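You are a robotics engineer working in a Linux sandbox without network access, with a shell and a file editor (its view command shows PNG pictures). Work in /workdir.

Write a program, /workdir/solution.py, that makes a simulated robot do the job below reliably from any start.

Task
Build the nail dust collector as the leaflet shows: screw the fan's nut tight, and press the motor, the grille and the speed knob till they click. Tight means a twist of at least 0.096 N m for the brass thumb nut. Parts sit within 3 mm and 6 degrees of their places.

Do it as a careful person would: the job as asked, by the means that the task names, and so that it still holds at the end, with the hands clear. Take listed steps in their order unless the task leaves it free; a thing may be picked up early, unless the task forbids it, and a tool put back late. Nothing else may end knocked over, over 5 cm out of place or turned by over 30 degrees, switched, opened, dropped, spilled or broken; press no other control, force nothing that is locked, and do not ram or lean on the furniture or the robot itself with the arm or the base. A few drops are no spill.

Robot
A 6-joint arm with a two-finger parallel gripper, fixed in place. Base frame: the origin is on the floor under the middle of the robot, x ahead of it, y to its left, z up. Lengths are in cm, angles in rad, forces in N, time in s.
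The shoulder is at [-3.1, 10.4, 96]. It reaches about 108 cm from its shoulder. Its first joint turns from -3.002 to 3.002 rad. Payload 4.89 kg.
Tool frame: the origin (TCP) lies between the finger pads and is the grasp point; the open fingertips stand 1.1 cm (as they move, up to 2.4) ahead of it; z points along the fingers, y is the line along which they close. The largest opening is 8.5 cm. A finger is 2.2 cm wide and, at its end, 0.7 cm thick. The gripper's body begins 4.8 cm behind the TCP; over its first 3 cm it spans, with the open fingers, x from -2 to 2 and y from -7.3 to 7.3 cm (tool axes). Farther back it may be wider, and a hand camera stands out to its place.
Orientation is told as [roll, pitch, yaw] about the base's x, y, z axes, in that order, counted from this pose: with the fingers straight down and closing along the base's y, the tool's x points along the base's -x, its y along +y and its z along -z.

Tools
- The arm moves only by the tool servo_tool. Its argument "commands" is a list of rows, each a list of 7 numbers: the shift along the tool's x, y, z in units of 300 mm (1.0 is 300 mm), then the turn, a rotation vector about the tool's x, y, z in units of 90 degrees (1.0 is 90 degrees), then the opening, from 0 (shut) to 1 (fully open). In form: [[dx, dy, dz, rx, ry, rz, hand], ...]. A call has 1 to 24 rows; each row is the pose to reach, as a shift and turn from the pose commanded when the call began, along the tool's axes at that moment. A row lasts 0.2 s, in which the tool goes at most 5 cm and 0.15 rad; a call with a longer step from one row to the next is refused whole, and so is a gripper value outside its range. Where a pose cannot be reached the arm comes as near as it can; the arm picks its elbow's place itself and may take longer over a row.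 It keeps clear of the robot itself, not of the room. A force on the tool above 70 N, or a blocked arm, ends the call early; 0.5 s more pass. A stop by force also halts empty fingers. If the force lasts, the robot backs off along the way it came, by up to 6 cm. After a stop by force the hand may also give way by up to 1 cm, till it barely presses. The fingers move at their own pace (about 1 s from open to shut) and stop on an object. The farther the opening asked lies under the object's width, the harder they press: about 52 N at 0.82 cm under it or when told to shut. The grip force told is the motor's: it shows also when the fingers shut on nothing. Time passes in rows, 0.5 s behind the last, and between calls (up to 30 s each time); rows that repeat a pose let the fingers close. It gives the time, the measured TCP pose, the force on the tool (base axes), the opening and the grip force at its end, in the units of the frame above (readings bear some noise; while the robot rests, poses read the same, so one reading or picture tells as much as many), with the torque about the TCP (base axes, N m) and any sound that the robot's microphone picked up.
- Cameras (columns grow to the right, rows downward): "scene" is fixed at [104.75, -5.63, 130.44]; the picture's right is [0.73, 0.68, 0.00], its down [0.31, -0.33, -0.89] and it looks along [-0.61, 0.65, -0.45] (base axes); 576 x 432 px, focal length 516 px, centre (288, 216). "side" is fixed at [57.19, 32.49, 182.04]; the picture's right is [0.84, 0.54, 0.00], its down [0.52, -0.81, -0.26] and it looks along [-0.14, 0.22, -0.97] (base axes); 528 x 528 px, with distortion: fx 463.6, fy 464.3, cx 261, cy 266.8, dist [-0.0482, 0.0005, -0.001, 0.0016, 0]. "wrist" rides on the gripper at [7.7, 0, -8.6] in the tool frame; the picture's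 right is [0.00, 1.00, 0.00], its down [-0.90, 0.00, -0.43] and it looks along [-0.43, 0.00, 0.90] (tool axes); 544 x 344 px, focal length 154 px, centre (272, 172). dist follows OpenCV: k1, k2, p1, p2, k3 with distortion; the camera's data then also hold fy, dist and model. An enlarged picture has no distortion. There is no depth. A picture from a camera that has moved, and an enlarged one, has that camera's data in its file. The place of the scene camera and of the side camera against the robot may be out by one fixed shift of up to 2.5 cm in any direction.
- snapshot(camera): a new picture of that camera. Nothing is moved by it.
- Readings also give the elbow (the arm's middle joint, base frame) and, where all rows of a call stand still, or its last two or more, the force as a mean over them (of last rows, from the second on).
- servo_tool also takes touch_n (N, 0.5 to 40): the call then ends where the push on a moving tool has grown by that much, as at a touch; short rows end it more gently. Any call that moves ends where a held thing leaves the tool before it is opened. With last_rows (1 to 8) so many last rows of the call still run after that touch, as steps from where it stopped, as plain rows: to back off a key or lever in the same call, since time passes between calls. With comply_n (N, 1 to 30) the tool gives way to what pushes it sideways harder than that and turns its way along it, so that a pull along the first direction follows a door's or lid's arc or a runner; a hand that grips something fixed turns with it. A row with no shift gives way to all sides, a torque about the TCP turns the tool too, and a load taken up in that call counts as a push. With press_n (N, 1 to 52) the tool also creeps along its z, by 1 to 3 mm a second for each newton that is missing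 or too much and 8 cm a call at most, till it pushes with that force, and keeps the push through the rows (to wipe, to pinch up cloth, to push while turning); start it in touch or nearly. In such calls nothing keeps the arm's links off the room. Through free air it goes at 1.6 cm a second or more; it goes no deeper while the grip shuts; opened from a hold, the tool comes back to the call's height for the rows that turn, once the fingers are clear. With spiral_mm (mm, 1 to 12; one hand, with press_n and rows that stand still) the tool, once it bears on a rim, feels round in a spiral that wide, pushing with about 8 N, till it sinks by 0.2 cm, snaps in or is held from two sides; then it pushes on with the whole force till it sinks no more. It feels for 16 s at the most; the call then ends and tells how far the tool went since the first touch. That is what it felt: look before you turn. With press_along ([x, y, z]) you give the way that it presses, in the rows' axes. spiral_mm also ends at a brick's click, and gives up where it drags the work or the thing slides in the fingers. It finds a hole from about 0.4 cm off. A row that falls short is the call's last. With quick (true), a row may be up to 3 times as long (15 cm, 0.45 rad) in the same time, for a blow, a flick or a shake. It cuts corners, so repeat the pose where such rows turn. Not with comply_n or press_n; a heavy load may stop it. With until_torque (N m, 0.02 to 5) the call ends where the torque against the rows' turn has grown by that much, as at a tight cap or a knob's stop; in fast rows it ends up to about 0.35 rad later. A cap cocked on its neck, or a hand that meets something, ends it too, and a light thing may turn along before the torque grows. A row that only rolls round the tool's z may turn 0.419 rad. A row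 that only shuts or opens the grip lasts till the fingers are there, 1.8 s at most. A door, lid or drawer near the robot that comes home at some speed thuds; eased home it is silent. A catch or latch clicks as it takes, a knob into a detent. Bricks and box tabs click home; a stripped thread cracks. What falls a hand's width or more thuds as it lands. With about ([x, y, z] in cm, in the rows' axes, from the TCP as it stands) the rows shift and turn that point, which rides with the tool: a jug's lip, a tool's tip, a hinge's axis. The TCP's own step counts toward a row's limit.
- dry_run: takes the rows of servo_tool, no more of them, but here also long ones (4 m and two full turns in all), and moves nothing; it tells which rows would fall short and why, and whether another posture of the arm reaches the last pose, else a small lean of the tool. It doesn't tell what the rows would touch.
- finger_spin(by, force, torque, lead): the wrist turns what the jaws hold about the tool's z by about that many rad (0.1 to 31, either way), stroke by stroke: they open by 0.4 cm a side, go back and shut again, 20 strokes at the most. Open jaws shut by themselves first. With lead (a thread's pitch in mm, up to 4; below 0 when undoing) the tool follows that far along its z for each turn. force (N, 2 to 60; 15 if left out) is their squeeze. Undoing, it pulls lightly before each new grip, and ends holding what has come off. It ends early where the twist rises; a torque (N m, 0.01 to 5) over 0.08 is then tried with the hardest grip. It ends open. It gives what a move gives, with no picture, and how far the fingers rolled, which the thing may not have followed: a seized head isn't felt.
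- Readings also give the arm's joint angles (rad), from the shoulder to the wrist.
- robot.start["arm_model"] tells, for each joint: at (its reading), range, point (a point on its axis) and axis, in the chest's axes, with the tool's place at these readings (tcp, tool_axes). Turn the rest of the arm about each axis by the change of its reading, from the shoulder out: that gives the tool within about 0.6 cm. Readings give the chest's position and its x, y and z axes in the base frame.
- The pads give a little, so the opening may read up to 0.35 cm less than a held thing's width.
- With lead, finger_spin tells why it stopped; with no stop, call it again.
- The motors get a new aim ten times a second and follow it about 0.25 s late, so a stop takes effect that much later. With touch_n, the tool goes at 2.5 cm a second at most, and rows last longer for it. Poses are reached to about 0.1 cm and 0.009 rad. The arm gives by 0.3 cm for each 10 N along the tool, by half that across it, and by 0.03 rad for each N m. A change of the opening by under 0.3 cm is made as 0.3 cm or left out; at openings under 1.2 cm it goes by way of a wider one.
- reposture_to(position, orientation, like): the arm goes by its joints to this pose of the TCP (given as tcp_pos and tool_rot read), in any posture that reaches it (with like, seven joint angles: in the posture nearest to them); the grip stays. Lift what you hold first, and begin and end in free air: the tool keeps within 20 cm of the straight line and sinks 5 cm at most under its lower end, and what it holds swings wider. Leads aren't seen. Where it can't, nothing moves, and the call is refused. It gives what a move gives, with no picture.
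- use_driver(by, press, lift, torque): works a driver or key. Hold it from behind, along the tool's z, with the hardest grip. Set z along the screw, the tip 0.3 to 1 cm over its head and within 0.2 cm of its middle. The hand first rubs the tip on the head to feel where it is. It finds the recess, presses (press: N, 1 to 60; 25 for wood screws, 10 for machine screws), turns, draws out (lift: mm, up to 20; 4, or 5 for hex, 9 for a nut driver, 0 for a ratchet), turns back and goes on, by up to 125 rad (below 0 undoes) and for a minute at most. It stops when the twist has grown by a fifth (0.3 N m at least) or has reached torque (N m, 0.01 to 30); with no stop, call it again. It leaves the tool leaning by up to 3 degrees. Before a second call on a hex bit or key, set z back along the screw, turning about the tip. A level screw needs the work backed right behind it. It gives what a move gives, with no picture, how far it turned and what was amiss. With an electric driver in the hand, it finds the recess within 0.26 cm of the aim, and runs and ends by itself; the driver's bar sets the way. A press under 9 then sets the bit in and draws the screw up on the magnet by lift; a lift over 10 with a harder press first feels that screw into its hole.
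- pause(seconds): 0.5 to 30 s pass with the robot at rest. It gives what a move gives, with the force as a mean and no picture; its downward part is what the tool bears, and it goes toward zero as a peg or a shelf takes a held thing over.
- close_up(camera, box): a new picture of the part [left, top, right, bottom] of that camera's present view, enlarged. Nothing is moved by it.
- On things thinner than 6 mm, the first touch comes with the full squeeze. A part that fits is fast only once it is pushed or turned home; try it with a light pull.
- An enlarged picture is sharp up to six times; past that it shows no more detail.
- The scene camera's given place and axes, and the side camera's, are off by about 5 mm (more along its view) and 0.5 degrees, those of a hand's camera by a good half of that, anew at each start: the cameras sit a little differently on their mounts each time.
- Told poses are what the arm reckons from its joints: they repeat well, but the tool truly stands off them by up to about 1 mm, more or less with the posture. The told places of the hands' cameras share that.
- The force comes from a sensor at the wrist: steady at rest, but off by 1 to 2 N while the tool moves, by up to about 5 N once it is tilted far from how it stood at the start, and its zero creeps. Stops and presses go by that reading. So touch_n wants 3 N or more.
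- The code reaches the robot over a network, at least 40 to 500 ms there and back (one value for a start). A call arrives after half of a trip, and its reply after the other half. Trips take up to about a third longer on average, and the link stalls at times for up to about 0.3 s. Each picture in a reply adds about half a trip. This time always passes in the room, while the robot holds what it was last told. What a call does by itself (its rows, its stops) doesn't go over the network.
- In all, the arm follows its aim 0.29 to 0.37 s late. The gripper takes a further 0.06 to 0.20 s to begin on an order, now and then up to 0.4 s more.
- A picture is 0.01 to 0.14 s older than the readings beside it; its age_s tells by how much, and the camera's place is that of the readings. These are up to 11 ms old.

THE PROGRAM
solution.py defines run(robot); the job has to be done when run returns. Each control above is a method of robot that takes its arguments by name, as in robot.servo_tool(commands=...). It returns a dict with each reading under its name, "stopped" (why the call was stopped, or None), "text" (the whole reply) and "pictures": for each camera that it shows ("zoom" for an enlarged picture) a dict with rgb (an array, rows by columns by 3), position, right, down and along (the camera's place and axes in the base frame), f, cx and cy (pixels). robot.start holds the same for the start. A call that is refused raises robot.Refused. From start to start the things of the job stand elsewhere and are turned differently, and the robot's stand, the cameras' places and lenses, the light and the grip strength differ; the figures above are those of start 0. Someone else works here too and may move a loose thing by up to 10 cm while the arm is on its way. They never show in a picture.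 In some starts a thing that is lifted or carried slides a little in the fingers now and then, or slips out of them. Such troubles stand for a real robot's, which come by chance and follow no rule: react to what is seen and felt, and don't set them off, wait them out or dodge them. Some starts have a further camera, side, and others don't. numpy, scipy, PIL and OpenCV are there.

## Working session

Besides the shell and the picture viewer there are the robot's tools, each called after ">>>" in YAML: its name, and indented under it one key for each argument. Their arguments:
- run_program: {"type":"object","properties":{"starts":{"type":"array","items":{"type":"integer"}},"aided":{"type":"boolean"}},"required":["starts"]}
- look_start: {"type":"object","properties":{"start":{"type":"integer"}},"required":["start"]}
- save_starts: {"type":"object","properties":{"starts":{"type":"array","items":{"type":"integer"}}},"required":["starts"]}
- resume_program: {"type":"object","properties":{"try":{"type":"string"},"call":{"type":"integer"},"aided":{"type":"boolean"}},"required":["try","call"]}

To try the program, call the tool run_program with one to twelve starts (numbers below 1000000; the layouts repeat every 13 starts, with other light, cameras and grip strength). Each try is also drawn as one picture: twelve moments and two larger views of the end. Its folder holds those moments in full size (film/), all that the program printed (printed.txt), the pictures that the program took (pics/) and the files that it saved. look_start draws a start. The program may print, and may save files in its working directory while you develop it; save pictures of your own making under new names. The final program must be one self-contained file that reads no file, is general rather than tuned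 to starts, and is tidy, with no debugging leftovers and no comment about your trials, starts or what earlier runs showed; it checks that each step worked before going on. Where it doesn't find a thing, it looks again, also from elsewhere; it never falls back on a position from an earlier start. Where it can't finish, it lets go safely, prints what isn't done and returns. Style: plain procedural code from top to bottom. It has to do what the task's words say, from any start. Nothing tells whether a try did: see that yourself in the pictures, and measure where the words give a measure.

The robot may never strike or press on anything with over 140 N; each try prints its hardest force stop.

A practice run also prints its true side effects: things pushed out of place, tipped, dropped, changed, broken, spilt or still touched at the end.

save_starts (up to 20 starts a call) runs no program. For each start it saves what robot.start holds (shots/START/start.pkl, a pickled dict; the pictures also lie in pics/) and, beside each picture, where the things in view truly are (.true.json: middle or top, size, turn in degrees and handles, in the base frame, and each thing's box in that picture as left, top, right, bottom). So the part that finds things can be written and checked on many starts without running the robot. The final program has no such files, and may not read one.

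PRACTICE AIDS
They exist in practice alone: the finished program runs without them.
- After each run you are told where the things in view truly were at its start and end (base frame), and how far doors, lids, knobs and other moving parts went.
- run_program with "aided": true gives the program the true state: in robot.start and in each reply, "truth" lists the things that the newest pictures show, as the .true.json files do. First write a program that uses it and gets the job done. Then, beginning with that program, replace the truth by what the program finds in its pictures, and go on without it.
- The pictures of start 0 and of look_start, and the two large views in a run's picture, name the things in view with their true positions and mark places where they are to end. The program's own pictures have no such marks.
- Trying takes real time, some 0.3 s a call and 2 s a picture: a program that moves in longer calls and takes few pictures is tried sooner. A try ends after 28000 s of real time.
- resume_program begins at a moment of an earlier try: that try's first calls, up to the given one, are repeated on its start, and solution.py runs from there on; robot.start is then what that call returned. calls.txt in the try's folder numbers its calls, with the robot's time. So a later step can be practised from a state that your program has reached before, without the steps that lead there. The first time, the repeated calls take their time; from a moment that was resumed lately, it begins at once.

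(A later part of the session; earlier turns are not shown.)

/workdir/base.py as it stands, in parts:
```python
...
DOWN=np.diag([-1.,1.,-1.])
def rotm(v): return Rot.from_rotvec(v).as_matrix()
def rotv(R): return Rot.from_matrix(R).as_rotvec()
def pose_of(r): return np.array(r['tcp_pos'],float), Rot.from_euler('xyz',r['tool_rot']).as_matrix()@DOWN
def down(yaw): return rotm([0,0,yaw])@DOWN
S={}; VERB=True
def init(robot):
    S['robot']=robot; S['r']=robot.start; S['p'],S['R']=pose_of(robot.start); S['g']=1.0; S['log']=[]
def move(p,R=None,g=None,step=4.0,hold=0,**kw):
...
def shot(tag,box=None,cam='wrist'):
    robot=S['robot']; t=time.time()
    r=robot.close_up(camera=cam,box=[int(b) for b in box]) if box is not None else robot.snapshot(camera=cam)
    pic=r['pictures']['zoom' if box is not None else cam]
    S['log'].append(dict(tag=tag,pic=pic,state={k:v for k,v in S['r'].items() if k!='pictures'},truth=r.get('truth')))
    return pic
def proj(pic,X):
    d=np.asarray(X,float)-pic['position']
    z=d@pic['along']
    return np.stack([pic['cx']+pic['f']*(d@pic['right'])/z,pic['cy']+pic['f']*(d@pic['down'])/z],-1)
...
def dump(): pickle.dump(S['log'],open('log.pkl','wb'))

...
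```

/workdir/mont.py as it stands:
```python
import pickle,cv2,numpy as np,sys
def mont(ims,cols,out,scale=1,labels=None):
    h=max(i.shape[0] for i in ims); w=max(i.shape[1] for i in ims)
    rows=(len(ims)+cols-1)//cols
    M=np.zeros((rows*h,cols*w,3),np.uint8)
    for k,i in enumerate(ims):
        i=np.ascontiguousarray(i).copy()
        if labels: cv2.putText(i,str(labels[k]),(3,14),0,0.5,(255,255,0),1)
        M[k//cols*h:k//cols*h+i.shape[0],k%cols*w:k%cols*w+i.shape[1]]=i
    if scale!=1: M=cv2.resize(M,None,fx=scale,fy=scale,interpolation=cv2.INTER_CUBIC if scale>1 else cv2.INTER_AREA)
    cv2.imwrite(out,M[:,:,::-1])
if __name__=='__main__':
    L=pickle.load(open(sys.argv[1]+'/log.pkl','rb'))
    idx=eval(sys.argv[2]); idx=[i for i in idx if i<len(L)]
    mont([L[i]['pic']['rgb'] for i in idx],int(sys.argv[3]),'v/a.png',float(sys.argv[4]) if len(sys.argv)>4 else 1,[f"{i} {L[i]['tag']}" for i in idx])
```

```bash
cd /workdir; cat > eng.py <<'EOF'
import numpy as np, cv2, pickle
from scipy.spatial.transform import Rotation as Rot
from scipy.optimize import least_squares
from scipy.ndimage import map_coordinates
from base import rotm, rotv, pose_of, DOWN
np.set_printoptions(precision=3,suppress=True,linewidth=160)
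A=0.4447
M0=np.array([[0,-np.cos(A),-np.sin(A)],[1,0,0],[0,-np.sin(A),np.cos(A)]]); C0=np.array([7.63,0,-8.64])
def features(rgb,wl=0.5):
    a=cv2.GaussianBlur(rgb.astype(np.float32),(0,0),0.9)
    l=np.log(a+25)
    return np.dstack([wl*l.mean(2),l[...,0]-l[...,2],l[...,0]/2+l[...,2]/2-l[...,1]])
def mkview(l,usepic=True):
    pic=l['pic']
    if usepic:
        Rc=Rot.from_matrix(np.array([pic['right'],pic['down'],pic['along']]).T).as_matrix(); R=Rc@M0.T; p=pic['position']-R@C0
    else: p,R=pose_of(l['state'])
    return dict(p=p,R=R,f=pic['f'],c=np.array([pic['cx'],pic['cy']]),rgb=pic['rgb'],F=features(pic['rgb']),w=l['state']['gripper_width'],tag=l['tag'])
def cam(v,m): return v['p']+v['R']@(C0+m[:3]), v['R']@M0@rotm(m[3:6])
def project(v,m,X):
    c,R=cam(v,m); d=(X-c)@R
    return v['c']+v['f']*d[...,:2]/d[...,2:]
def ring(r,z,n=60,c=(0,0)):
    a=(np.arange(n)+.5)*2*np.pi/n
    return np.c_[c[0]+r*np.cos(a),c[1]+r*np.sin(a),np.full(n,z)],np.c_[-np.sin(a),np.cos(a),np.zeros(n)]
def line(a,b,n=12,m=0.1):
    a=np.array(a,float);b=np.array(b,float)
    return a+np.linspace(m,1-m,n)[:,None]*(b-a),np.tile((b-a)/np.linalg.norm(b-a),(n,1))
def cat(L): return np.vstack([l[0] for l in L]),np.vstack([l[1] for l in L])
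def rect(x0,x1,y0,y1,z,n=12,m=0.1):
    return cat([line([x0,y0,z],[x1,y0,z],n,m),line([x1,y0,z],[x1,y1,z],n,m),line([x1,y1,z],[x0,y1,z],n,m),line([x0,y1,z],[x0,y0,z],n,m)])
def flanks(r,z0,z1,eye,n=6,c=(0,0)):
    d=eye[:2]-c; a=np.arctan2(d[1],d[0]); b=np.arccos(min(1,r/np.linalg.norm(d)))
    return cat([line([c[0]+r*np.cos(t),c[1]+r*np.sin(t),za],[c[0]+r*np.cos(t),c[1]+r*np.sin(t),zb],n,0.15) for t,za,zb in ((a+b,z0,z1),(a-b,z1,z0))])
def hit_box(P,eye,lo,hi,eps=0.03):
    d=eye-P; d=np.where(abs(d)<1e-9,1e-9,d)
    t0=(np.array(lo)+eps-P)/d; t1=(np.array(hi)-eps-P)/d
    return np.maximum(np.minimum(t0,t1).max(1),0)<np.minimum(np.maximum(t0,t1).min(1),1)
def hit_drum(P,eye,r,z0,z1,c=(0,0),eps=0.03):
    d=eye-P; q=P[:,:2]-c; dz=np.where(abs(d[:,2])<1e-9,1e-9,d[:,2])
    ta=(z0+eps-P[:,2])/dz; tb=(z1-eps-P[:,2])/dz
    a=(d[:,:2]**2).sum(1)+1e-12; b=(q*d[:,:2]).sum(1); disc=b*b-a*((q*q).sum(1)-(r-eps)**2); s=np.sqrt(np.maximum(disc,0))
    return (disc>0)&(np.maximum(np.maximum(np.minimum(ta,tb),(-b-s)/a),0)<np.minimum(np.minimum(np.maximum(ta,tb),(-b+s)/a),1))
def through(P,eye,r,z):
    t=(z-P[:,2])/(eye[2]-P[:,2]); q=P+t[:,None]*(eye-P)
    return np.hypot(q[:,0],q[:,1])<r
def search(v,u,n,L,sign=None):
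    """edge offsets along normals; sign: (N,3) wanted direction in feature space or zeros"""
    s=np.arange(-L-2,L+2.01,1.0); t=np.c_[-n[:,1],n[:,0]]
    G=0
    for k in (-1.5,0,1.5):
        q=(u+k*t)[:,None]+s[None,:,None]*n[:,None]
        G=G+cv2.remap(v['F'],q[...,0].astype(np.float32),q[...,1].astype(np.float32),cv2.INTER_LINEAR,borderMode=cv2.BORDER_REPLICATE)/3
    D=(G[:,2:]-G[:,:-2])/2
    g=np.linalg.norm(D,axis=2)
    if sign is not None:
        has=np.abs(sign).sum(1)>0
        g=np.where(has[:,None],np.maximum((D*sign[:,None]).sum(2),0),g)
    s=s[1:-1]; pk=(g[:,1:-1]>=g[:,:-2])&(g[:,1:-1]>g[:,2:])
    sc=np.where(pk,np.sqrt(g[:,1:-1]),0)*np.exp(-0.5*(s[1:-1]/(0.7*L))**2)
    i=sc.argmax(1)+1; k=np.arange(len(u))
    a,b,c=g[k,i-1],g[k,i],g[k,i+1]
    off=s[i]+np.clip(0.5*(a-c)/np.minimum(a-2*b+c,-1e-9),-.5,.5)
    return off,np.where(sc.max(1)>0,b,0)
def measure(views,model,x0,free,Ls=(12,8,5,3,3),mount=None,thr=0.012,prior=None,verbose=True):
    """model(x,view_index,eye_world)-> P,T,vis,sign (world frame); x dict; mount in x['m0'..'m5']"""
    x=dict(x0)
    def mt(x): return np.array([x[f'm{i}'] for i in range(6)])
    for L in Ls:
        obs=[]
        for k,v in enumerate(views):
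            P,T,vis,sg=model(x,k,cam(v,mt(x))[0])
            u=project(v,mt(x),P); t=project(v,mt(x),P+T*.01)-u; t/=np.linalg.norm(t,axis=1)[:,None]+1e-12; n=np.c_[-t[:,1],t[:,0]]
            ok=vis&(u[:,0]>4)&(u[:,0]<539)&(u[:,1]>4)&(u[:,1]<339)
            i=np.flatnonzero(ok)
            if len(i)==0: obs.append((i,u[i],n[i])); continue
            off,g=search(v,u[i],n[i],L,None if sg is None else sg[i]); gd=g>thr
            obs.append((i[gd],(u[i]+off[:,None]*n[i])[gd],n[i][gd]))
        def res(z,split=False):
            y=dict(x); y.update(zip(free,z)); out=[]
            for k,(v,(i,e,n)) in enumerate(zip(views,obs)):
                P=model(y,k,cam(v,mt(y))[0])[0]
                out.append(((project(v,mt(y),P[i])-e)*n).sum(1))
            if split: return out
            if prior: out.append(np.array([(y[k]-x0[k])/s for k,s in prior.items()]))
            return np.concatenate(out)
        s=least_squares(res,[x[k] for k in free],loss='cauchy',f_scale=max(.5,L/5),max_nfev=8,x_scale='jac')
        x.update(zip(free,s.x))
    if verbose:
        print({k:round(float(x[k]),4 if k in('m3','m4','m5') else 3) for k in free}); print('med |res|',np.median(abs(s.fun)).round(3),[round(float(np.median(abs(r))),2) if len(r) else 0 for r in res(s.x,True)])
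    return x
def draw(v,k,model,x,scale=2):
    m=np.array([x[f'm{i}'] for i in range(6)])
    P,T,vis,sg=model(x,k,cam(v,m)[0]); im=cv2.resize(v['rgb'],None,fx=scale,fy=scale,interpolation=cv2.INTER_CUBIC)
    for u in project(v,m,P[vis]):
        if abs(u).max()<3000: cv2.circle(im,tuple(np.round(((u+.5)*scale-.5)*16).astype(int).tolist()),20,(255,0,0),-1,cv2.LINE_AA,4)
    return im
EOF
cat > m_h.py <<'EOF'
from eng import *; from mont import mont
import sys
L=pickle.load(open('runs/004_start2/log.pkl','rb'))
V=[mkview(l,sys.argv[1]=='pic') for l in L[:48] if l['tag'] in('well','recess','pin','socket')]
def model(x,k,eye):
    R=rotm([0,0,x['yaw']]); o=np.array([x['x'],x['y'],x['z']]); e=(eye-o)@R
    out=[]
    def add(c,vis=None,sg=(0,0,0)):
        out.append((c[0],c[1],np.ones(len(c[0]),bool) if vis is None else vis,np.tile(sg,(len(c[0]),1))))
    def facing(P): return ((e[:2]-P[:,:2])*P[:,:2]).sum(1)>0
    c=ring(x['ro'],x['zo'],90); add(c,~facing(c[0]),(1,0,0))
    c=ring(x['ro'],0,90); add(c,facing(c[0]),(1,0,0))
    c=ring(x['rl'],x['zl'],90); add(c,through(c[0],e,x['ri']-.05,x['zo'])&facing(c[0]),(-1,0,0))
    c=ring(x['rl'],x['zl2'],90); add(c,through(c[0],e,x['ri']-.05,x['zo'])&~facing(c[0]),(-1,0,0))
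    s=x['so']
    for z,want in ((x['sz'],False),(x['fz'],True)):
        c=rect(-s,s,-s,s,z); n=np.c_[c[1][:,1],-c[1][:,0]]
        add(c,((((e[:2]-c[0][:,:2])*n).sum(1)>0)==want)&through(c[0],e,x['rl']-.3,x['zl']),(1,0,0))
    s=x['si']
    for z,want in ((x['sz2'],True),(x['fz'],False)):
        c=rect(-s,s,-s,s,z); n=np.c_[c[1][:,1],-c[1][:,0]]
        add(c,((((e[:2]-c[0][:,:2])*n).sum(1)>0)==want)&through(c[0],e,x['rl']-.3,x['zl']),(-1,0,0))
    c=rect(-x['px'],x['px'],x['py0'],x['py1'],0,16); add(c,None,(1,0,0))
    pc=np.array([x['kx'],x['ky']])
    add(flanks(x['kr'],0.2,x['kz'],e,5,pc),None,(1,0,0)); c=ring(x['kr'],x['kz'],16,pc); add(c,((e[:2]-pc)*(c[0][:,:2]-pc)).sum(1)<0,(1,0,0))
    P,T,vis,sg=[np.concatenate([o_[i] for o_ in out]) for i in range(4)]
    return o+P@R.T,T@R.T,vis,sg
x=dict(x=47,y=60.5,z=81,yaw=0,ro=6.2,zo=0.1,ri=6.0,rl=5.6,zl=-.6,zl2=-.6,so=1.85,sz=-4.8,fz=-5.6,si=1.55,sz2=-4.9,px=7.6,py0=-11,py1=-7.4,kx=8,ky=5.3,kr=.3,kz=1,**{f'm{i}':0 for i in range(6)})
if __name__=='__main__':
    mont([draw(V[k],k,model,x,1.5) for k in (0,4,15,18)],2,'v/a.png')
EOF
python3 m_h.py pic
```

```text
(no output)
```

View /workdir/v/a.png

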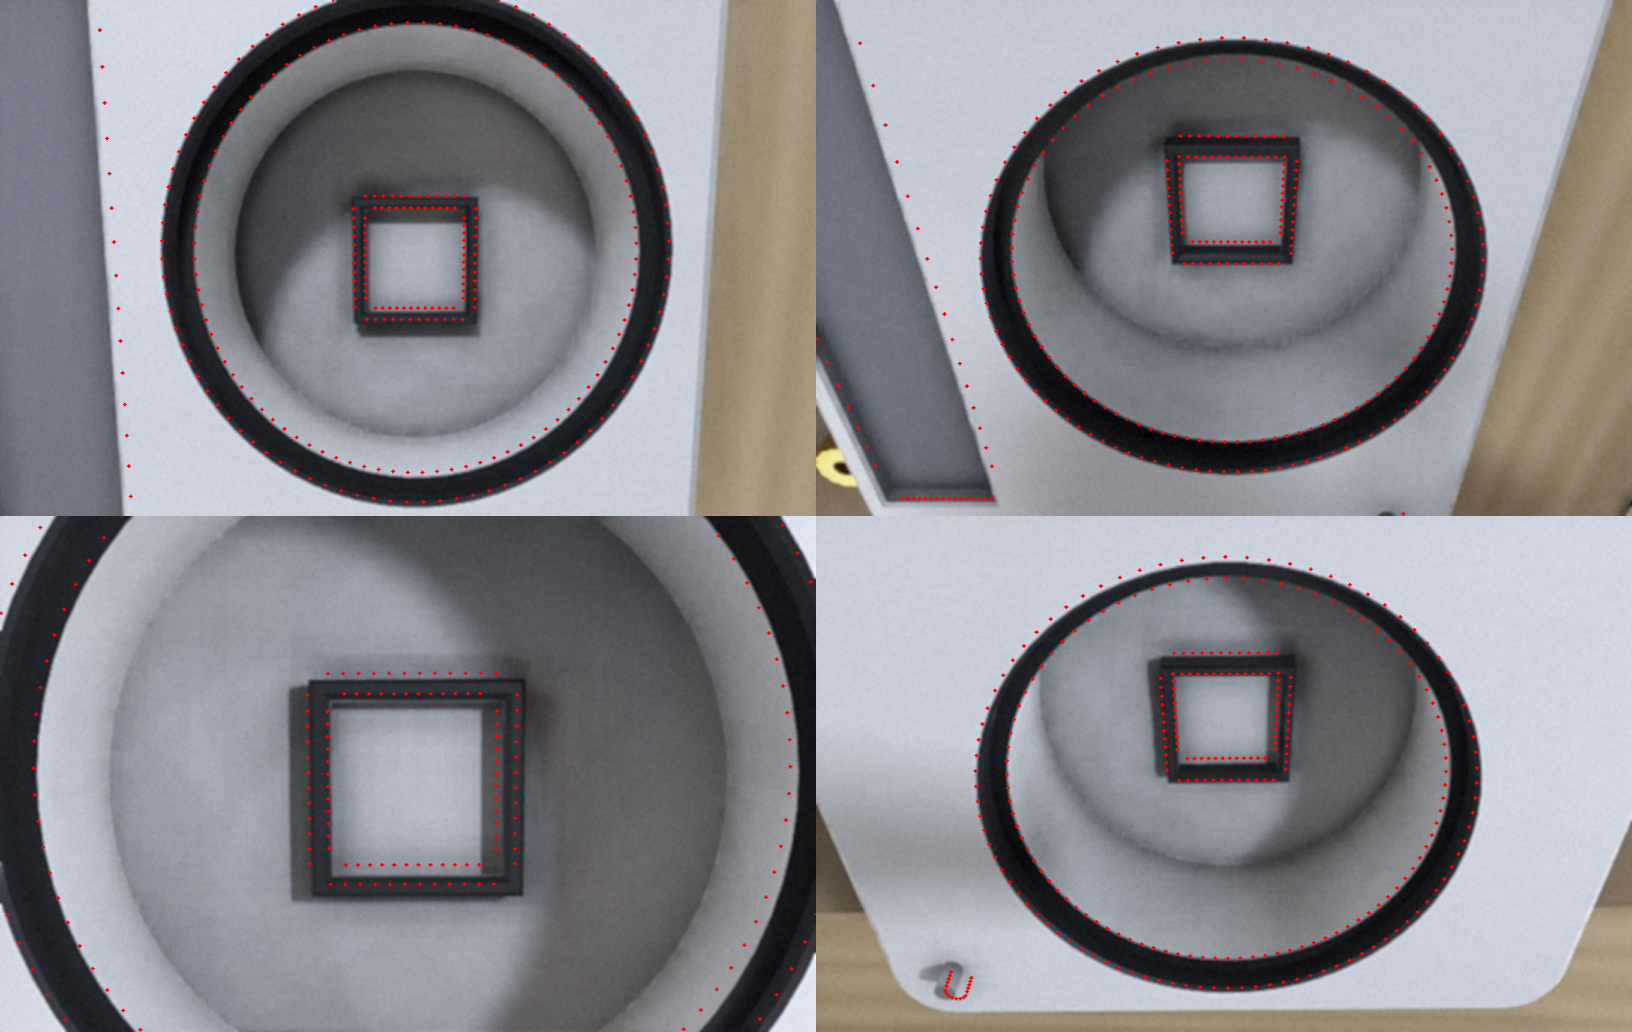

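```bash
cd /workdir; python3 - <<'EOF'
s=open('m_h.py').read()
s=s.replace("c=ring(x['rl'],x['zl'],90); add(c,through(c[0],e,x['ri']-.05,x['zo'])&facing(c[0]),(-1,0,0))","c=ring(x['ri'],x['zl'],90); add(c,facing(c[0]),(-1,0,0))")
s=s.replace("ri=6.0,rl=5.6,zl=-.6,zl2=-.6","ri=5.95,rl=5.8,zl=0.1,zl2=-.8").replace("py1=-7.4,kx=8,ky=5.3","py1=-7.6,kx=8.2,ky=5.2")
s=s.replace("x['rl']-.3,x['zl'])","x['rl']-.3,x['zo'])")
s=s.replace("if __name__=='__main__':\n","if __name__=='__main__':\n    x=measure(V,model,x,[k for k in x if k!='ri' or 1],Ls=(12,8,5,3,3))\n")
open('m_h.py','w').write(s)
EOF
time python3 m_h.py tcp; python3 m_h.py pic
```

```text
{'x': 46.99, 'y': 60.6, 'z': 80.979, 'yaw': 0.003, 'ro': 6.228, 'zo': 0.037, 'ri': 5.702, 'rl': 5.703, 'zl': -0.805, 'zl2': -0.826, 'so': 1.926, 'sz': -5.037, 'fz': -5.58, 'si': 1.589, 'sz2': -4.975, 'px': 7.587, 'py0': -11.163, 'py1': -7.652, 'kx': 8.32, 'ky': 5.065, 'kr': 0.284, 'kz': 1.057, 'm0': 0.089, 'm1': -0.06, 'm2': 0.065, 'm3': 0.0009, 'm4': 0.0012, 'm5': 0.0013}
med |res| 0.356 [0.27, 0.28, 0.66, 0.3, 0.32, 0.45, 0.48, 0.39, 0.18, 0.18, 0.14, 0.4, 0.53, 0.36, 0.37, 0.37, 1.11, 0.42, 0.43, 0.51, 0.49, 0.78, 0.25, 0.97, 0.51, 0.26, 0.61, 0.74, 0.2, 0.99, 0.86, 0.32, 1.02, 0.53, 0.22, 0.74, 0.84]
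{'x': 46.956, 'y': 60.512, 'z': 81.005, 'yaw': 0.002, 'ro': 6.192, 'zo': 0.007, 'ri': 5.662, 'rl': 5.668, 'zl': -0.847, 'zl2': -0.841, 'so': 1.911, 'sz': -5.009, 'fz': -5.555, 'si': 1.578, 'sz2': -4.951, 'px': 7.53, 'py0': -11.07, 'py1': -7.6, 'kx': 8.281, 'ky': 5.049, 'kr': 0.287, 'kz': 0.999, 'm0': 0.1, 'm1': -0.023, 'm2': 0.224, 'm3': -0.0009, 'm4': -0.0002, 'm5': 0.0001}
med |res| 0.364 [0.23, 0.48, 0.75, 0.28, 0.34, 0.43, 0.41, 0.4, 0.2, 0.22, 0.16, 0.52, 0.5, 0.78, 0.32, 0.69, 0.83, 0.32, 0.3, 0.42, 0.64, 0.76, 0.27, 0.26, 0.96, 0.36, 0.75, 0.75, 0.35, 0.87, 0.66, 0.21, 0.91, 0.44, 0.32, 0.47, 0.82]
real	0m21.917s
user	0m24.396s
sys	0m0.148s
```

View /workdir/v/a.png

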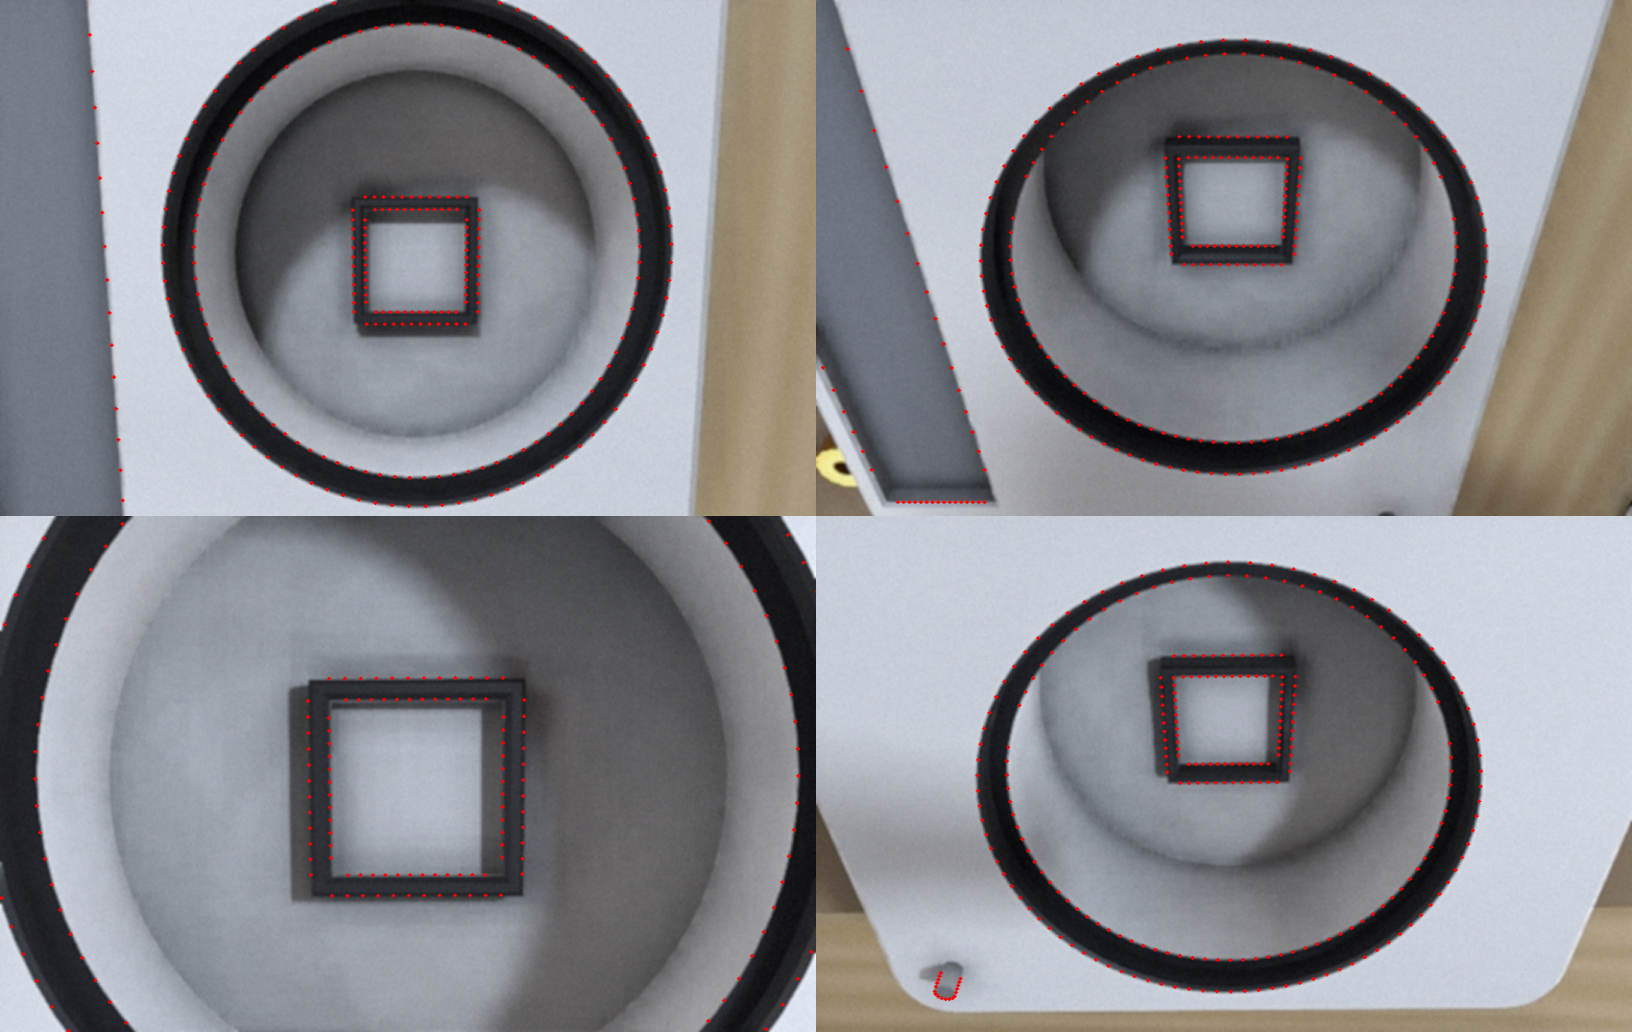

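```bash
cd /workdir
cat > m_p.py <<'EOF'
from eng import *; from mont import mont
import sys
L=pickle.load(open('runs/004_start2/log.pkl','rb'))+pickle.load(open('runs/003_start2/log.pkl','rb'))
T={t['name']:t for t in L[-1]['truth']}
MT=dict(zip([f'm{i}' for i in range(6)],[0.1,-0.023,0.224,-0.0009,-0.0002,0.0001]))
def mk(drums,rings=(),box=None):
    def model(x,k,eye):
        g=lambda a: x[a] if isinstance(a,str) else a
        R=rotm([x['rx'],x['ry'],0])@rotm([0,0,x['yaw']])@rotm([x['tip'],0,0])@rotm([0,0,x['spin']]); o=np.array([x['x'],x['y'],x['z']]); e=(eye-o)@R
        cs=[]
        for r,z0,z1 in drums:
            r,z0,z1=g(r),g(z0),g(z1)
            cs+=[ring(r,z0,60 if r>3 else 30),ring(r,z1,60 if r>3 else 30),flanks(r,z0,z1,e,4)]
        for r,z in rings: cs.append(ring(g(r),g(z),40 if g(r)>3 else 20))
        if box:
            a,b,h=map(g,box); cs+=[rect(-a,a,-b,b,0,8),rect(-a,a,-b,b,h,8)]+[line([i*a,j*b,0],[i*a,j*b,h],3,.25) for i in(1,-1) for j in (1,-1)]
        P,Tn=cat(cs); vis=np.ones(len(P),bool)
        for r,z0,z1 in drums: vis&=~hit_drum(P,e,g(r),g(z0),g(z1),eps=.01)
        if box: vis&=~hit_box(P,e,[-a,-b,0],[a,b,h],eps=.01)
        return o+P@R.T,Tn@R.T,vis,None
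    return model
specs={
 'fan wheel':(mk([('r',0,'h'),('hr','h','H')],[('ri','h'),('br','H')]),dict(r=5.0,h=.7,hr=1.4,H=1.5,ri=4.8,br=.4,rx=0.0,ry=-0.1,z=74.8)),
 'pleated filter':(mk([('r',0,'h'),('hr','h','H')],[('ri','h')]),dict(r=5.9,h=1.2,hr=1.6,H=2.4,ri=5.55)),
 'top grille':(mk([('r',0,'h'),('hr','h','H')],[('ri','h')]),dict(r=6.45,h=1.0,hr=1.9,H=2.2,ri=5.6,rx=.1,ry=.0)),
 'finger guard':(mk([('r',0,'h'),('hr','h','H')],[('ri','h')]),dict(r=5.95,h=.3,hr=1.15,H=1.5,ri=5.4)),
 'brass thumb nut':(mk([('r',0,'H')],[('br','H')]),dict(r=1.03,H=1.1,br=.38)),
 'speed knob':(mk([('r',0,'H')]),dict(r=1.0,H=1.9)),
 'fan motor':(mk([('r','h','H'),('sr','H','sh'),('tr','sh','th')],[('r','b0'),('r','b1')],('a','a','h')),dict(a=1.5,h=.8,r=1.4,H=2.0,b0=1.15,b1=1.65,sr=.35,sh=3.5,tr=.3,th=4.3,tip=np.pi/2,yaw=np.radians(46+90),x=30.7-2.15*.695,y=52.7-2.15*.719,z=76.3)),
}
if __name__=='__main__':
  ims=[]
  for name in sys.argv[1:]:
    model,d=specs[name]
    V=[mkview(l) for l in L if l['tag']==name]
    x=dict(x=T[name]['centre'][0],y=T[name]['centre'][1],z=74.8,rx=0,ry=0,yaw=0,tip=0,spin=0,**MT); x.update(d)
    pose=['x','y','z','rx','ry']+(['yaw'] if 'motor' in name else [])
    print(name)
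    x=measure(V,model,x,pose,Ls=(20,15,10),verbose=False)
    dims=[k for k in d if k not in pose+['tip','yaw']]
    x=measure(V,model,x,pose+dims,Ls=(8,6,4,3,3))
    ims+=[draw(V[k],k,model,x,1) for k in (0,1,2)]
  mont(ims,3,'v/a.png')
EOF
python3 m_p.py 'fan wheel' 'pleated filter' 'top grille' 'finger guard' 'brass thumb nut' 'speed knob' 'fan motor'; python3 -c "
import cv2; a=cv2.imread('v/a.png'); cv2.imwrite('v/a.png',cv2.resize(a,None,fx=.8,fy=.8,interpolation=cv2.INTER_AREA))"
```

```text
fan wheel
{'x': 15.534, 'y': 45.941, 'z': 74.554, 'rx': 0.001, 'ry': -0.152, 'r': 5.04, 'h': 0.923, 'hr': 1.499, 'H': 1.812, 'ri': 5.041, 'br': 0.38}
med |res| 0.742 [0.52, 1.42, 0.73, 0.66, 0.57]
pleated filter
{'x': 16.326, 'y': 64.222, 'z': 74.901, 'rx': -0.0, 'ry': -0.001, 'r': 6.057, 'h': 1.077, 'hr': 1.739, 'H': 2.217, 'ri': 5.711}
med |res| 0.46 [0.3, 0.79, 0.76, 0.39, 0.46]
top grille
{'x': 74.46, 'y': 42.438, 'z': 74.578, 'rx': 0.072, 'ry': 0.088, 'r': 6.594, 'h': 1.123, 'hr': 2.124, 'H': 2.194, 'ri': 5.82}
med |res| 0.683 [0.53, 0.47, 0.81, 0.73, 0.88]
finger guard
{'x': 68.139, 'y': 63.209, 'z': 74.88, 'rx': -0.004, 'ry': 0.0, 'r': 6.038, 'h': 0.137, 'hr': 1.208, 'H': 1.322, 'ri': 5.407}
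med |res| 0.574 [0.38, 0.3, 1.08, 0.31, 0.87]
brass thumb nut
{'x': 58.149, 'y': 45.121, 'z': 74.775, 'rx': -0.01, 'ry': 0.017, 'r': 1.116, 'H': 1.08, 'br': 0.398}
med |res| 0.734 [0.55, 0.57, 0.64, 0.9, 1.03]
speed knob
{'x': 57.377, 'y': 40.95, 'z': 74.773, 'rx': 0.004, 'ry': -0.006, 'r': 1.079, 'H': 1.811}
med |res| 0.678 [0.44, 0.4, 0.51, 1.32, 1.52]
fan motor
{'x': 29.226, 'y': 51.004, 'z': 76.295, 'rx': -0.002, 'ry': -0.001, 'yaw': 2.371, 'a': 1.504, 'h': 0.696, 'r': 1.503, 'H': 1.871, 'b0': 1.025, 'b1': 1.488, 'sr': 0.364, 'sh': 3.444, 'tr': 0.248, 'th': 4.32}
med |res| 1.023 [0.6, 1.27, 0.88, 1.29, 0.86]
```

View /workdir/v/a.png

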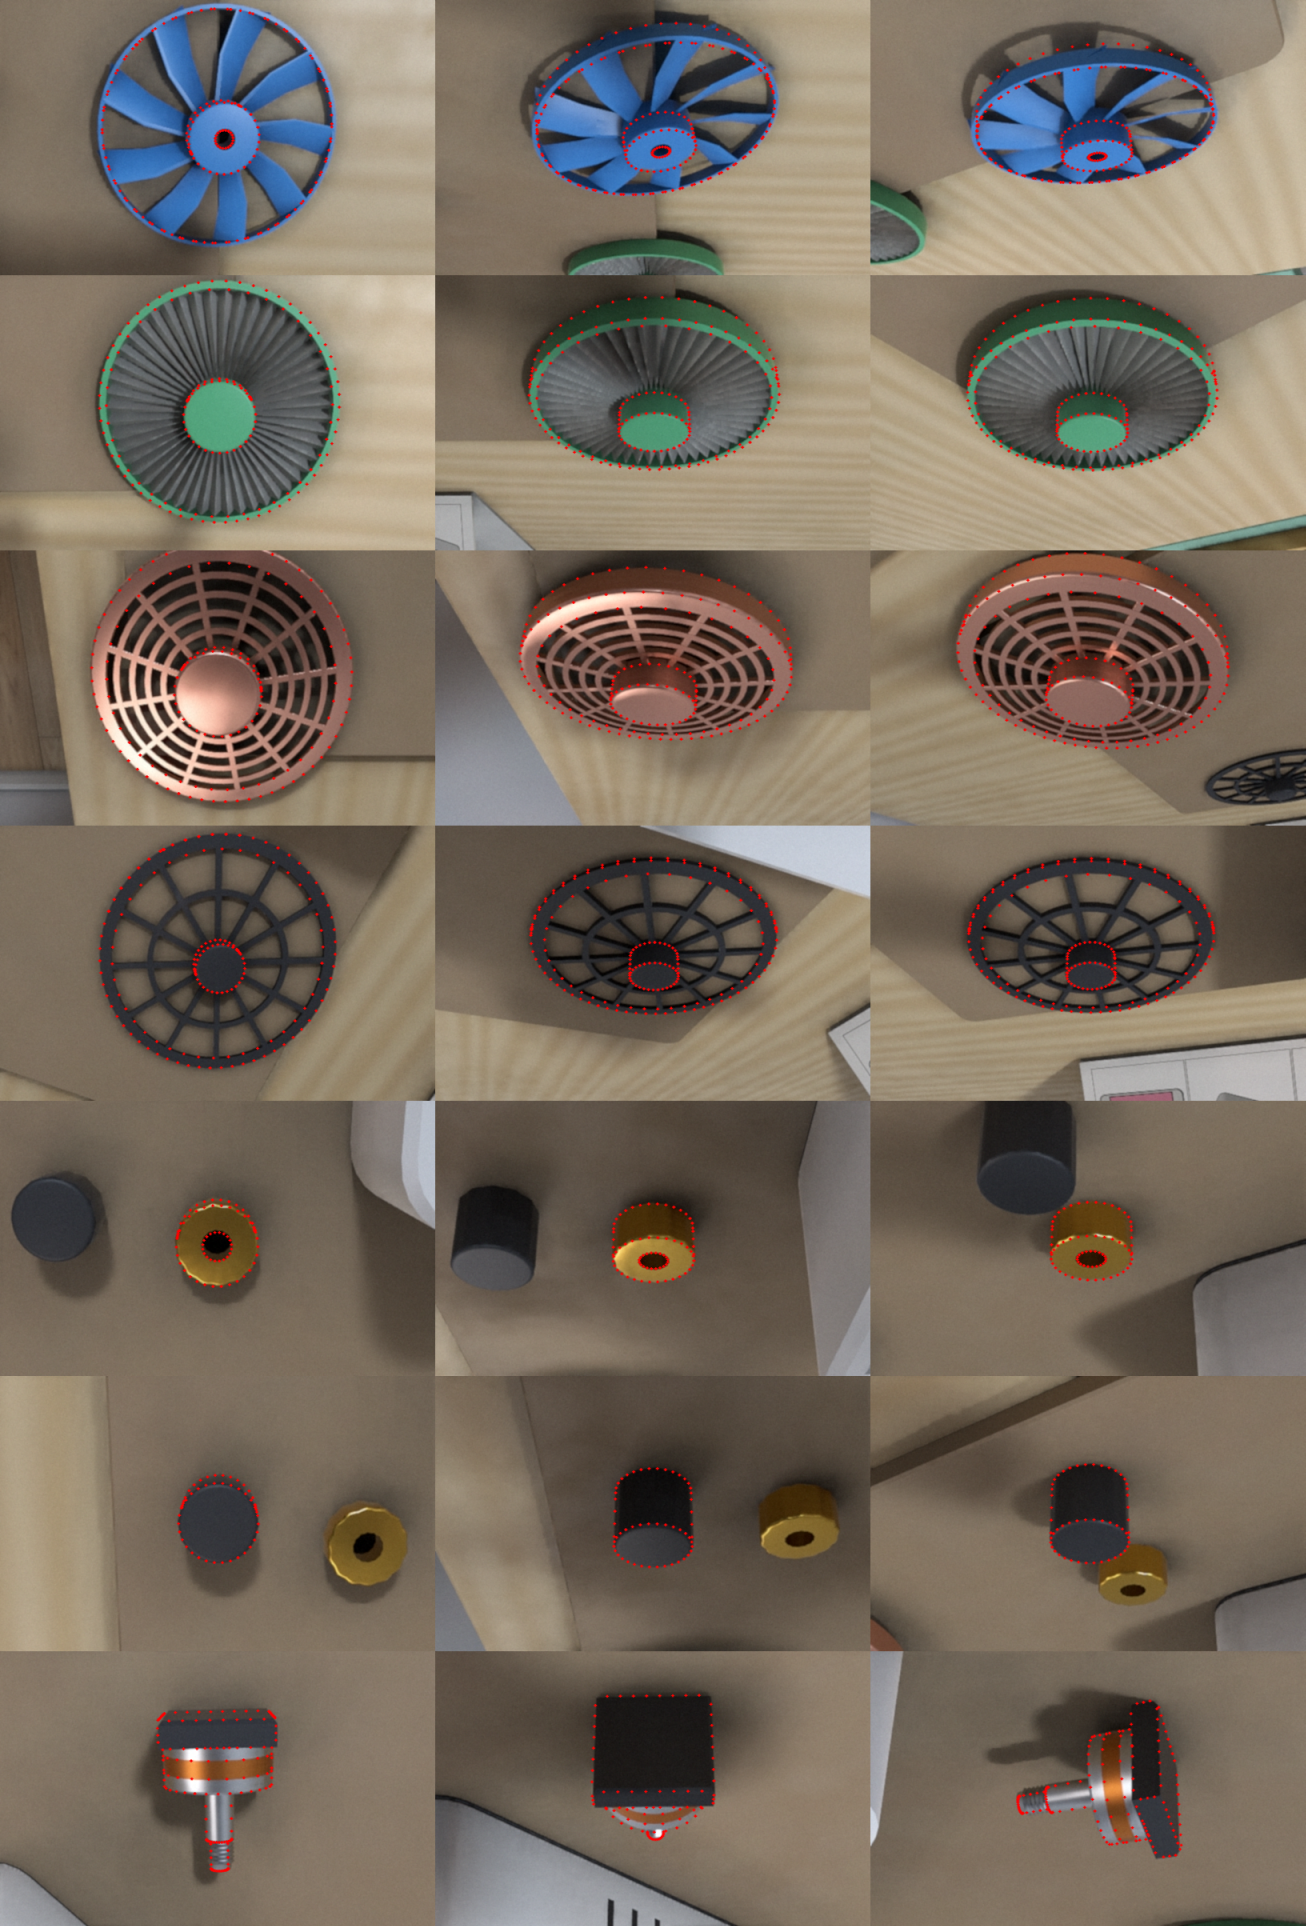

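```bash
cd /workdir
cat base.py > solution.py; cat >> solution.py <<'EOF'
def run(robot):
    init(robot)
    sc=robot.start['pictures']['scene']
    P=np.array([30,35,95.]); v=P-sc['position']; az=np.arctan2(v[1],v[0])
    def zs(tag):
        u=proj(sc,P+[0,0,7]); h=13*sc['f']/np.linalg.norm(v); shot(tag,[u[0]-h*4/3,u[1]-h,u[0]+h*4/3,u[1]+h],'scene')
    for i in range(3): move(P,down(az),hold=2)
    for g in (1,0.7,0.5,0.35,0):
        move(P,down(az),g=g,hold=6); zs('front')
    for i in range(3): move(P,down(az+np.pi/2),hold=2)
    zs('side'); shot('all',None,'scene')
    for i in range(3): move(P+[0.05*(i+1),0,0],rotm([0.003*(i+1),0,0])@down(az+np.pi/2),hold=0)
    dump()
EOF
```

```text
(no output)
```

>>> run_program:
  starts: [2]

```text
start 2: the program ran to its end; ended at 31 s after 21 calls; force stops 0; side effects: none; picture: runs/005_start2/film.png
truly, at the start (base frame, cm): fan wheel middle [15.5, 46.2, 75.6], turned -55.0 degrees; finger guard middle [68.2, 63.4, 75.5], turned -66.0 degrees; pleated filter middle [16.3, 64.4, 76.0], turned -172.0 degrees; wrist pad middle [33.1, 40.3, 76.0], turned -35.0 degrees; fan motor middle [30.7, 52.7, 76.3], turned 46.0 degrees; brass thumb nut middle [58.2, 45.3, 75.3], turned 160.0 degrees; top grille middle [74.6, 42.5, 75.9], turned 10.0 degrees; speed knob middle [57.4, 41.1, 75.7], turned 161.0 degrees; brown parts board middle [47.0, 53.5, 74.4], turned 0.0 degrees
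truly, at the end (base frame, cm): fan wheel middle [15.5, 46.2, 75.6], turned -55.0 degrees; finger guard middle [68.2, 63.4, 75.5], turned -66.0 degrees; pleated filter middle [16.3, 64.4, 76.0], turned -172.0 degrees; wrist pad middle [33.1, 40.3, 76.0], turned -35.0 degrees; fan motor middle [30.7, 52.7, 76.3], turned 46.0 degrees; brass thumb nut middle [58.2, 45.3, 75.3], turned 160.0 degrees; top grille middle [74.6, 42.5, 75.9], turned 10.0 degrees; speed knob middle [57.4, 41.1, 75.7], turned 161.0 degrees; brown parts board middle [47.0, 53.5, 74.4], turned 0.0 degrees; dust collector housing middle [47.0, 58.4, 78.4], turned 0.0 degrees
move [30. 35. 95.] err [-0.03  0.01  0.05] [-0.     0.     0.001] F [0.1, -0.3, -0.1] w 8.52 0.0 stop None [] 1.1
move [30. 35. 95.] err [-0.01 -0.02 -0.06] [0.    0.    0.001] F [0.0, -0.2, 0.1] w 8.52 0.1 stop None [] 0.7
move [30. 35. 95.] err [-0.01  0.    0.07] [0.    0.    0.001] F [0.1, -0.3, -0.4] w 8.52 0.0 stop None [] 0.7
move [30. 35. 95.] err [-0.01  0.02 -0.05] [0.    0.    0.001] F [0.2, -0.1, -0.1] w 8.52 0.0 stop None [] 1.4
move [30. 35. 95.] err [-0.01  0.02 -0.05] [0.    0.    0.001] F [0.6, -0.5, -0.1] w 5.92 0.0 stop None [] 1.2
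move [30. 35. 95.] err [0.09 0.04 0.08] [0.    0.    0.001] F [0.2, 0.0, -0.6] w 4.24 0.0 stop None [] 1.2
move [30. 35. 95.] err [-0.01  0.   -0.04] [0.    0.    0.001] F [0.1, -0.2, 0.0] w 3.04 0.0 stop None [] 1.1
move [30. 35. 95.] err [-0.01  0.    0.07] [0.    0.    0.001] F [0.0, -0.1, -0.2] w 0.0 38.4 stop None [] 1.9
move [30. 35. 95.] err [ 0.02 -0.04 -0.02] [ 0.003  0.004 -0.008] F [0.0, -0.3, -0.1] w 0.0 38.9 stop None [] 2.4
move [30. 35. 95.] err [ 0.02 -0.03 -0.02] [-0.005 -0.     0.001] F [0.1, -0.3, -0.4] w 0.0 38.7 stop None [] 1.4
move [30. 35. 95.] err [-0.01  0.06 -0.01] [ 0.006 -0.004  0.001] F [0.1, 0.2, 0.1] w 0.0 38.6 stop None [] 1.1
move [30.05 35.   95.  ] err [-0.04 -0.03 -0.03] [-0.001  0.005 -0.   ] F [0.4, -0.1, 0.2] w 0.0 38.7 stop None [] 0.8
move [30.1 35.  95. ] err [ 0.   -0.02  0.05] [ 0.    -0.004  0.001] F [0.4, -0.1, -0.1] w 0.0 38.6 stop None [] 0.8
move [30.15 35.   95.  ] err [-0.05 -0.02  0.05] [-0.003 -0.004  0.001] F [0.3, 0.0, 0.1] w 0.0 38.2 stop None [] 0.7
```

```bash
cd /workdir; python3 mont.py runs/005_start2 "[0,1,2,3,4,5]" 3; cat base.py > solution.py; cat >> solution.py <<'EOF'
def run(robot):
    init(robot)
    np.set_printoptions(precision=3,suppress=True,linewidth=200)
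    P=np.array([47,58,90.])
    move(P,down(1.0),hold=2)
    p0,R0=pose_of(S['r'])
    c=np.zeros(6)
    def step(d,n=1,hold=1):
        nonlocal c
        d=np.array(d,float); c=c+d
        rows=[[*(d[:3]/30*(i+1)/n),*(d[3:]/(np.pi/2)*(i+1)/n),1.0] for i in range(n)]
        r=robot.servo_tool(commands=[[float(x) for x in q] for q in rows+[rows[-1]]*hold])
        p,R=pose_of(r)
        print('cmd',c*[10,10,10,1000,1000,1000],'meas',np.round(R0.T@(p-p0)*10,1),np.round(rotv(R0.T@R)*1000),r['joint angles'])
    for i in range(2): step([0,0,0,0,0,0])
    for i in range(8): step([.03,0,0,0,0,0])
    for i in range(8): step([-.03,0,0,0,0,0])
    for i in range(5): step([0,0,0,0,.003,0])
    for i in range(5): step([0,0,0,0,-.003,0])
    for i in range(2): step([0,0,-1,0,0,0]); step([0,0,1,0,0,0])
    for i in range(2): step([0,0,-4,0,0,0],4); step([0,0,4,0,0,0],4)
    step([0,1,0,0,0,0]); step([0,-1,0,0,0,0]);  step([1,0,0,0,0,0]); step([-1,0,0,0,0,0])
    for i in range(2): step([0,0,0,0,0,0],1,8)
EOF
```

```text
(no output)
```

>>> run_program:
  starts: [2]

```text
start 2: the program ran to its end; ended at 64 s after 43 calls; force stops 0; side effects: none; picture: runs/006_start2/film.png
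truly, at the start (base frame, cm): fan wheel middle [15.5, 46.2, 75.6], turned -55.0 degrees; finger guard middle [68.2, 63.4, 75.5], turned -66.0 degrees; pleated filter middle [16.3, 64.4, 76.0], turned -172.0 degrees; wrist pad middle [33.1, 40.3, 76.0], turned -35.0 degrees; fan motor middle [30.7, 52.7, 76.3], turned 46.0 degrees; brass thumb nut middle [58.2, 45.3, 75.3], turned 160.0 degrees; top grille middle [74.6, 42.5, 75.9], turned 10.0 degrees; speed knob middle [57.4, 41.1, 75.7], turned 161.0 degrees; brown parts board middle [47.0, 53.5, 74.4], turned 0.0 degrees
truly, at the end (base frame, cm): fan wheel middle [15.5, 46.2, 75.6], turned -55.0 degrees; finger guard middle [68.2, 63.4, 75.5], turned -66.0 degrees; pleated filter middle [16.3, 64.4, 76.0], turned -172.0 degrees; wrist pad middle [33.1, 40.3, 76.0], turned -35.0 degrees; fan motor middle [30.7, 52.7, 76.3], turned 46.0 degrees; brass thumb nut middle [58.2, 45.3, 75.3], turned 160.0 degrees; top grille middle [74.6, 42.5, 75.9], turned 10.0 degrees; speed knob middle [57.4, 41.1, 75.7], turned 161.0 degrees; dust collector housing middle [47.0, 58.4, 78.4], turned 0.0 degrees; brown parts board middle [47.0, 53.5, 74.4], turned 0.0 degrees; dust collector leaflet middle [52.0, 88.0, 87.3], turned 1.0 degrees
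9, 0.0, 1.401, 2.007, 1.569, -0.236]
cmd [0. 0. 0. 0. 9. 0.] meas [-0.1 -0.2 -0.2] [-0. -1.  1.] [0.766, 0.609, 0.0, 1.401, 2.007, 1.569, -0.236]
cmd [ 0.  0.  0.  0. 12.  0.] meas [-0.6 -0.3 -0.5] [ 2. 12.  1.] [0.768, 0.614, 0.0, 1.388, 1.988, 1.574, -0.234]
cmd [ 0.  0.  0.  0. 15.  0.] meas [-0.6 -0.3 -0.5] [ 2. 12.  1.] [0.768, 0.614, 0.0, 1.388, 1.988, 1.574, -0.234]
cmd [ 0.  0.  0.  0. 12.  0.] meas [-0.6 -0.3 -0.5] [ 2. 12.  1.] [0.768, 0.614, 0.0, 1.388, 1.988, 1.574, -0.234]
cmd [0. 0. 0. 0. 9. 0.] meas [-0.6 -0.3 -0.5] [ 2. 12.  1.] [0.768, 0.614, 0.0, 1.388, 1.988, 1.574, -0.234]
cmd [0. 0. 0. 0. 6. 0.] meas [-0.3 -0.3 -0.4] [-0. -0.  1.] [0.766, 0.609, 0.0, 1.4, 2.007, 1.569, -0.236]
cmd [0. 0. 0. 0. 3. 0.] meas [-0.4 -0.4 -0.5] [-0. -0.  1.] [0.766, 0.609, 0.0, 1.4, 2.007, 1.569, -0.236]
cmd [0. 0. 0. 0. 0. 0.] meas [-0.4 -0.4 -0.5] [-0. -0.  1.] [0.766, 0.609, 0.0, 1.4, 2.007, 1.569, -0.236]
cmd [  0.   0. -10.   0.   0.   0.] meas [ -0.3  -0.3 -10.3] [-0. -0.  1.] [0.766, 0.599, 0.0, 1.389, 1.986, 1.569, -0.236]
cmd [0. 0. 0. 0. 0. 0.] meas [-0.2 -0.3 -0.3] [-0. -0.  1.] [0.766, 0.609, 0.0, 1.4, 2.007, 1.569, -0.236]
cmd [  0.   0. -10.   0.   0.   0.] meas [ -0.2  -0.4 -10.3] [-0. -0.  1.] [0.766, 0.599, 0.0, 1.389, 1.986, 1.569, -0.236]
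cmd [0. 0. 0. 0. 0. 0.] meas [ 0.1 -0.1 -0.5] [-0. -0.  1.] [0.766, 0.607, 0.0, 1.4, 2.007, 1.569, -0.236]
cmd [  0.   0. -40.   0.   0.   0.] meas [  0.   -0.2 -40.5] [-0. -0.  1.] [0.766, 0.571, 0.0, 1.351, 1.92, 1.569, -0.236]
cmd [0. 0. 0. 0. 0. 0.] meas [-0.1 -0.1 -0.5] [-0. -0.  1.] [0.766, 0.607, 0.0, 1.4, 2.007, 1.569, -0.236]
cmd [  0.   0. -40.   0.   0.   0.] meas [ -0.1  -0.3 -40.6] [-0. -0.  1.] [0.766, 0.571, 0.0, 1.351, 1.92, 1.569, -0.236]
cmd [0. 0. 0. 0. 0. 0.] meas [-0.  -0.2 -0.7] [-0. -0.  1.] [0.766, 0.607, 0.0, 1.4, 2.005, 1.569, -0.236]
cmd [ 0. 10.  0.  0.  0.  0.] meas [ 0.1  9.6 -0.5] [-0. -0.  1.] [0.78, 0.606, 0.0, 1.403, 2.007, 1.569, -0.222]
cmd [0. 0. 0. 0. 0. 0.] meas [-0.1 -0.8 -0.5] [-0. -0.  1.] [0.766, 0.609, 0.0, 1.4, 2.007, 1.569, -0.237]
cmd [10.  0.  0.  0.  0.  0.] meas [ 9.4 -0.4 -0.5] [-0. -0.  1.] [0.763, 0.586, 0.0, 1.436, 2.021, 1.569, -0.239]
cmd [0. 0. 0. 0. 0. 0.] meas [-0.2 -0.7 -0.3] [-0. -0.  1.] [0.766, 0.609, 0.0, 1.4, 2.005, 1.569, -0.236]
cmd [0. 0. 0. 0. 0. 0.] meas [-0.2 -0.7 -0.5] [-0. -0.  1.] [0.766, 0.609, 0.0, 1.4, 2.007, 1.569, -0.237]
cmd [0. 0. 0. 0. 0. 0.] meas [-0.2 -0.7 -0.5] [-0. -0.  1.] [0.766, 0.609, 0.0, 1.4, 2.007, 1.569, -0.237]
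```

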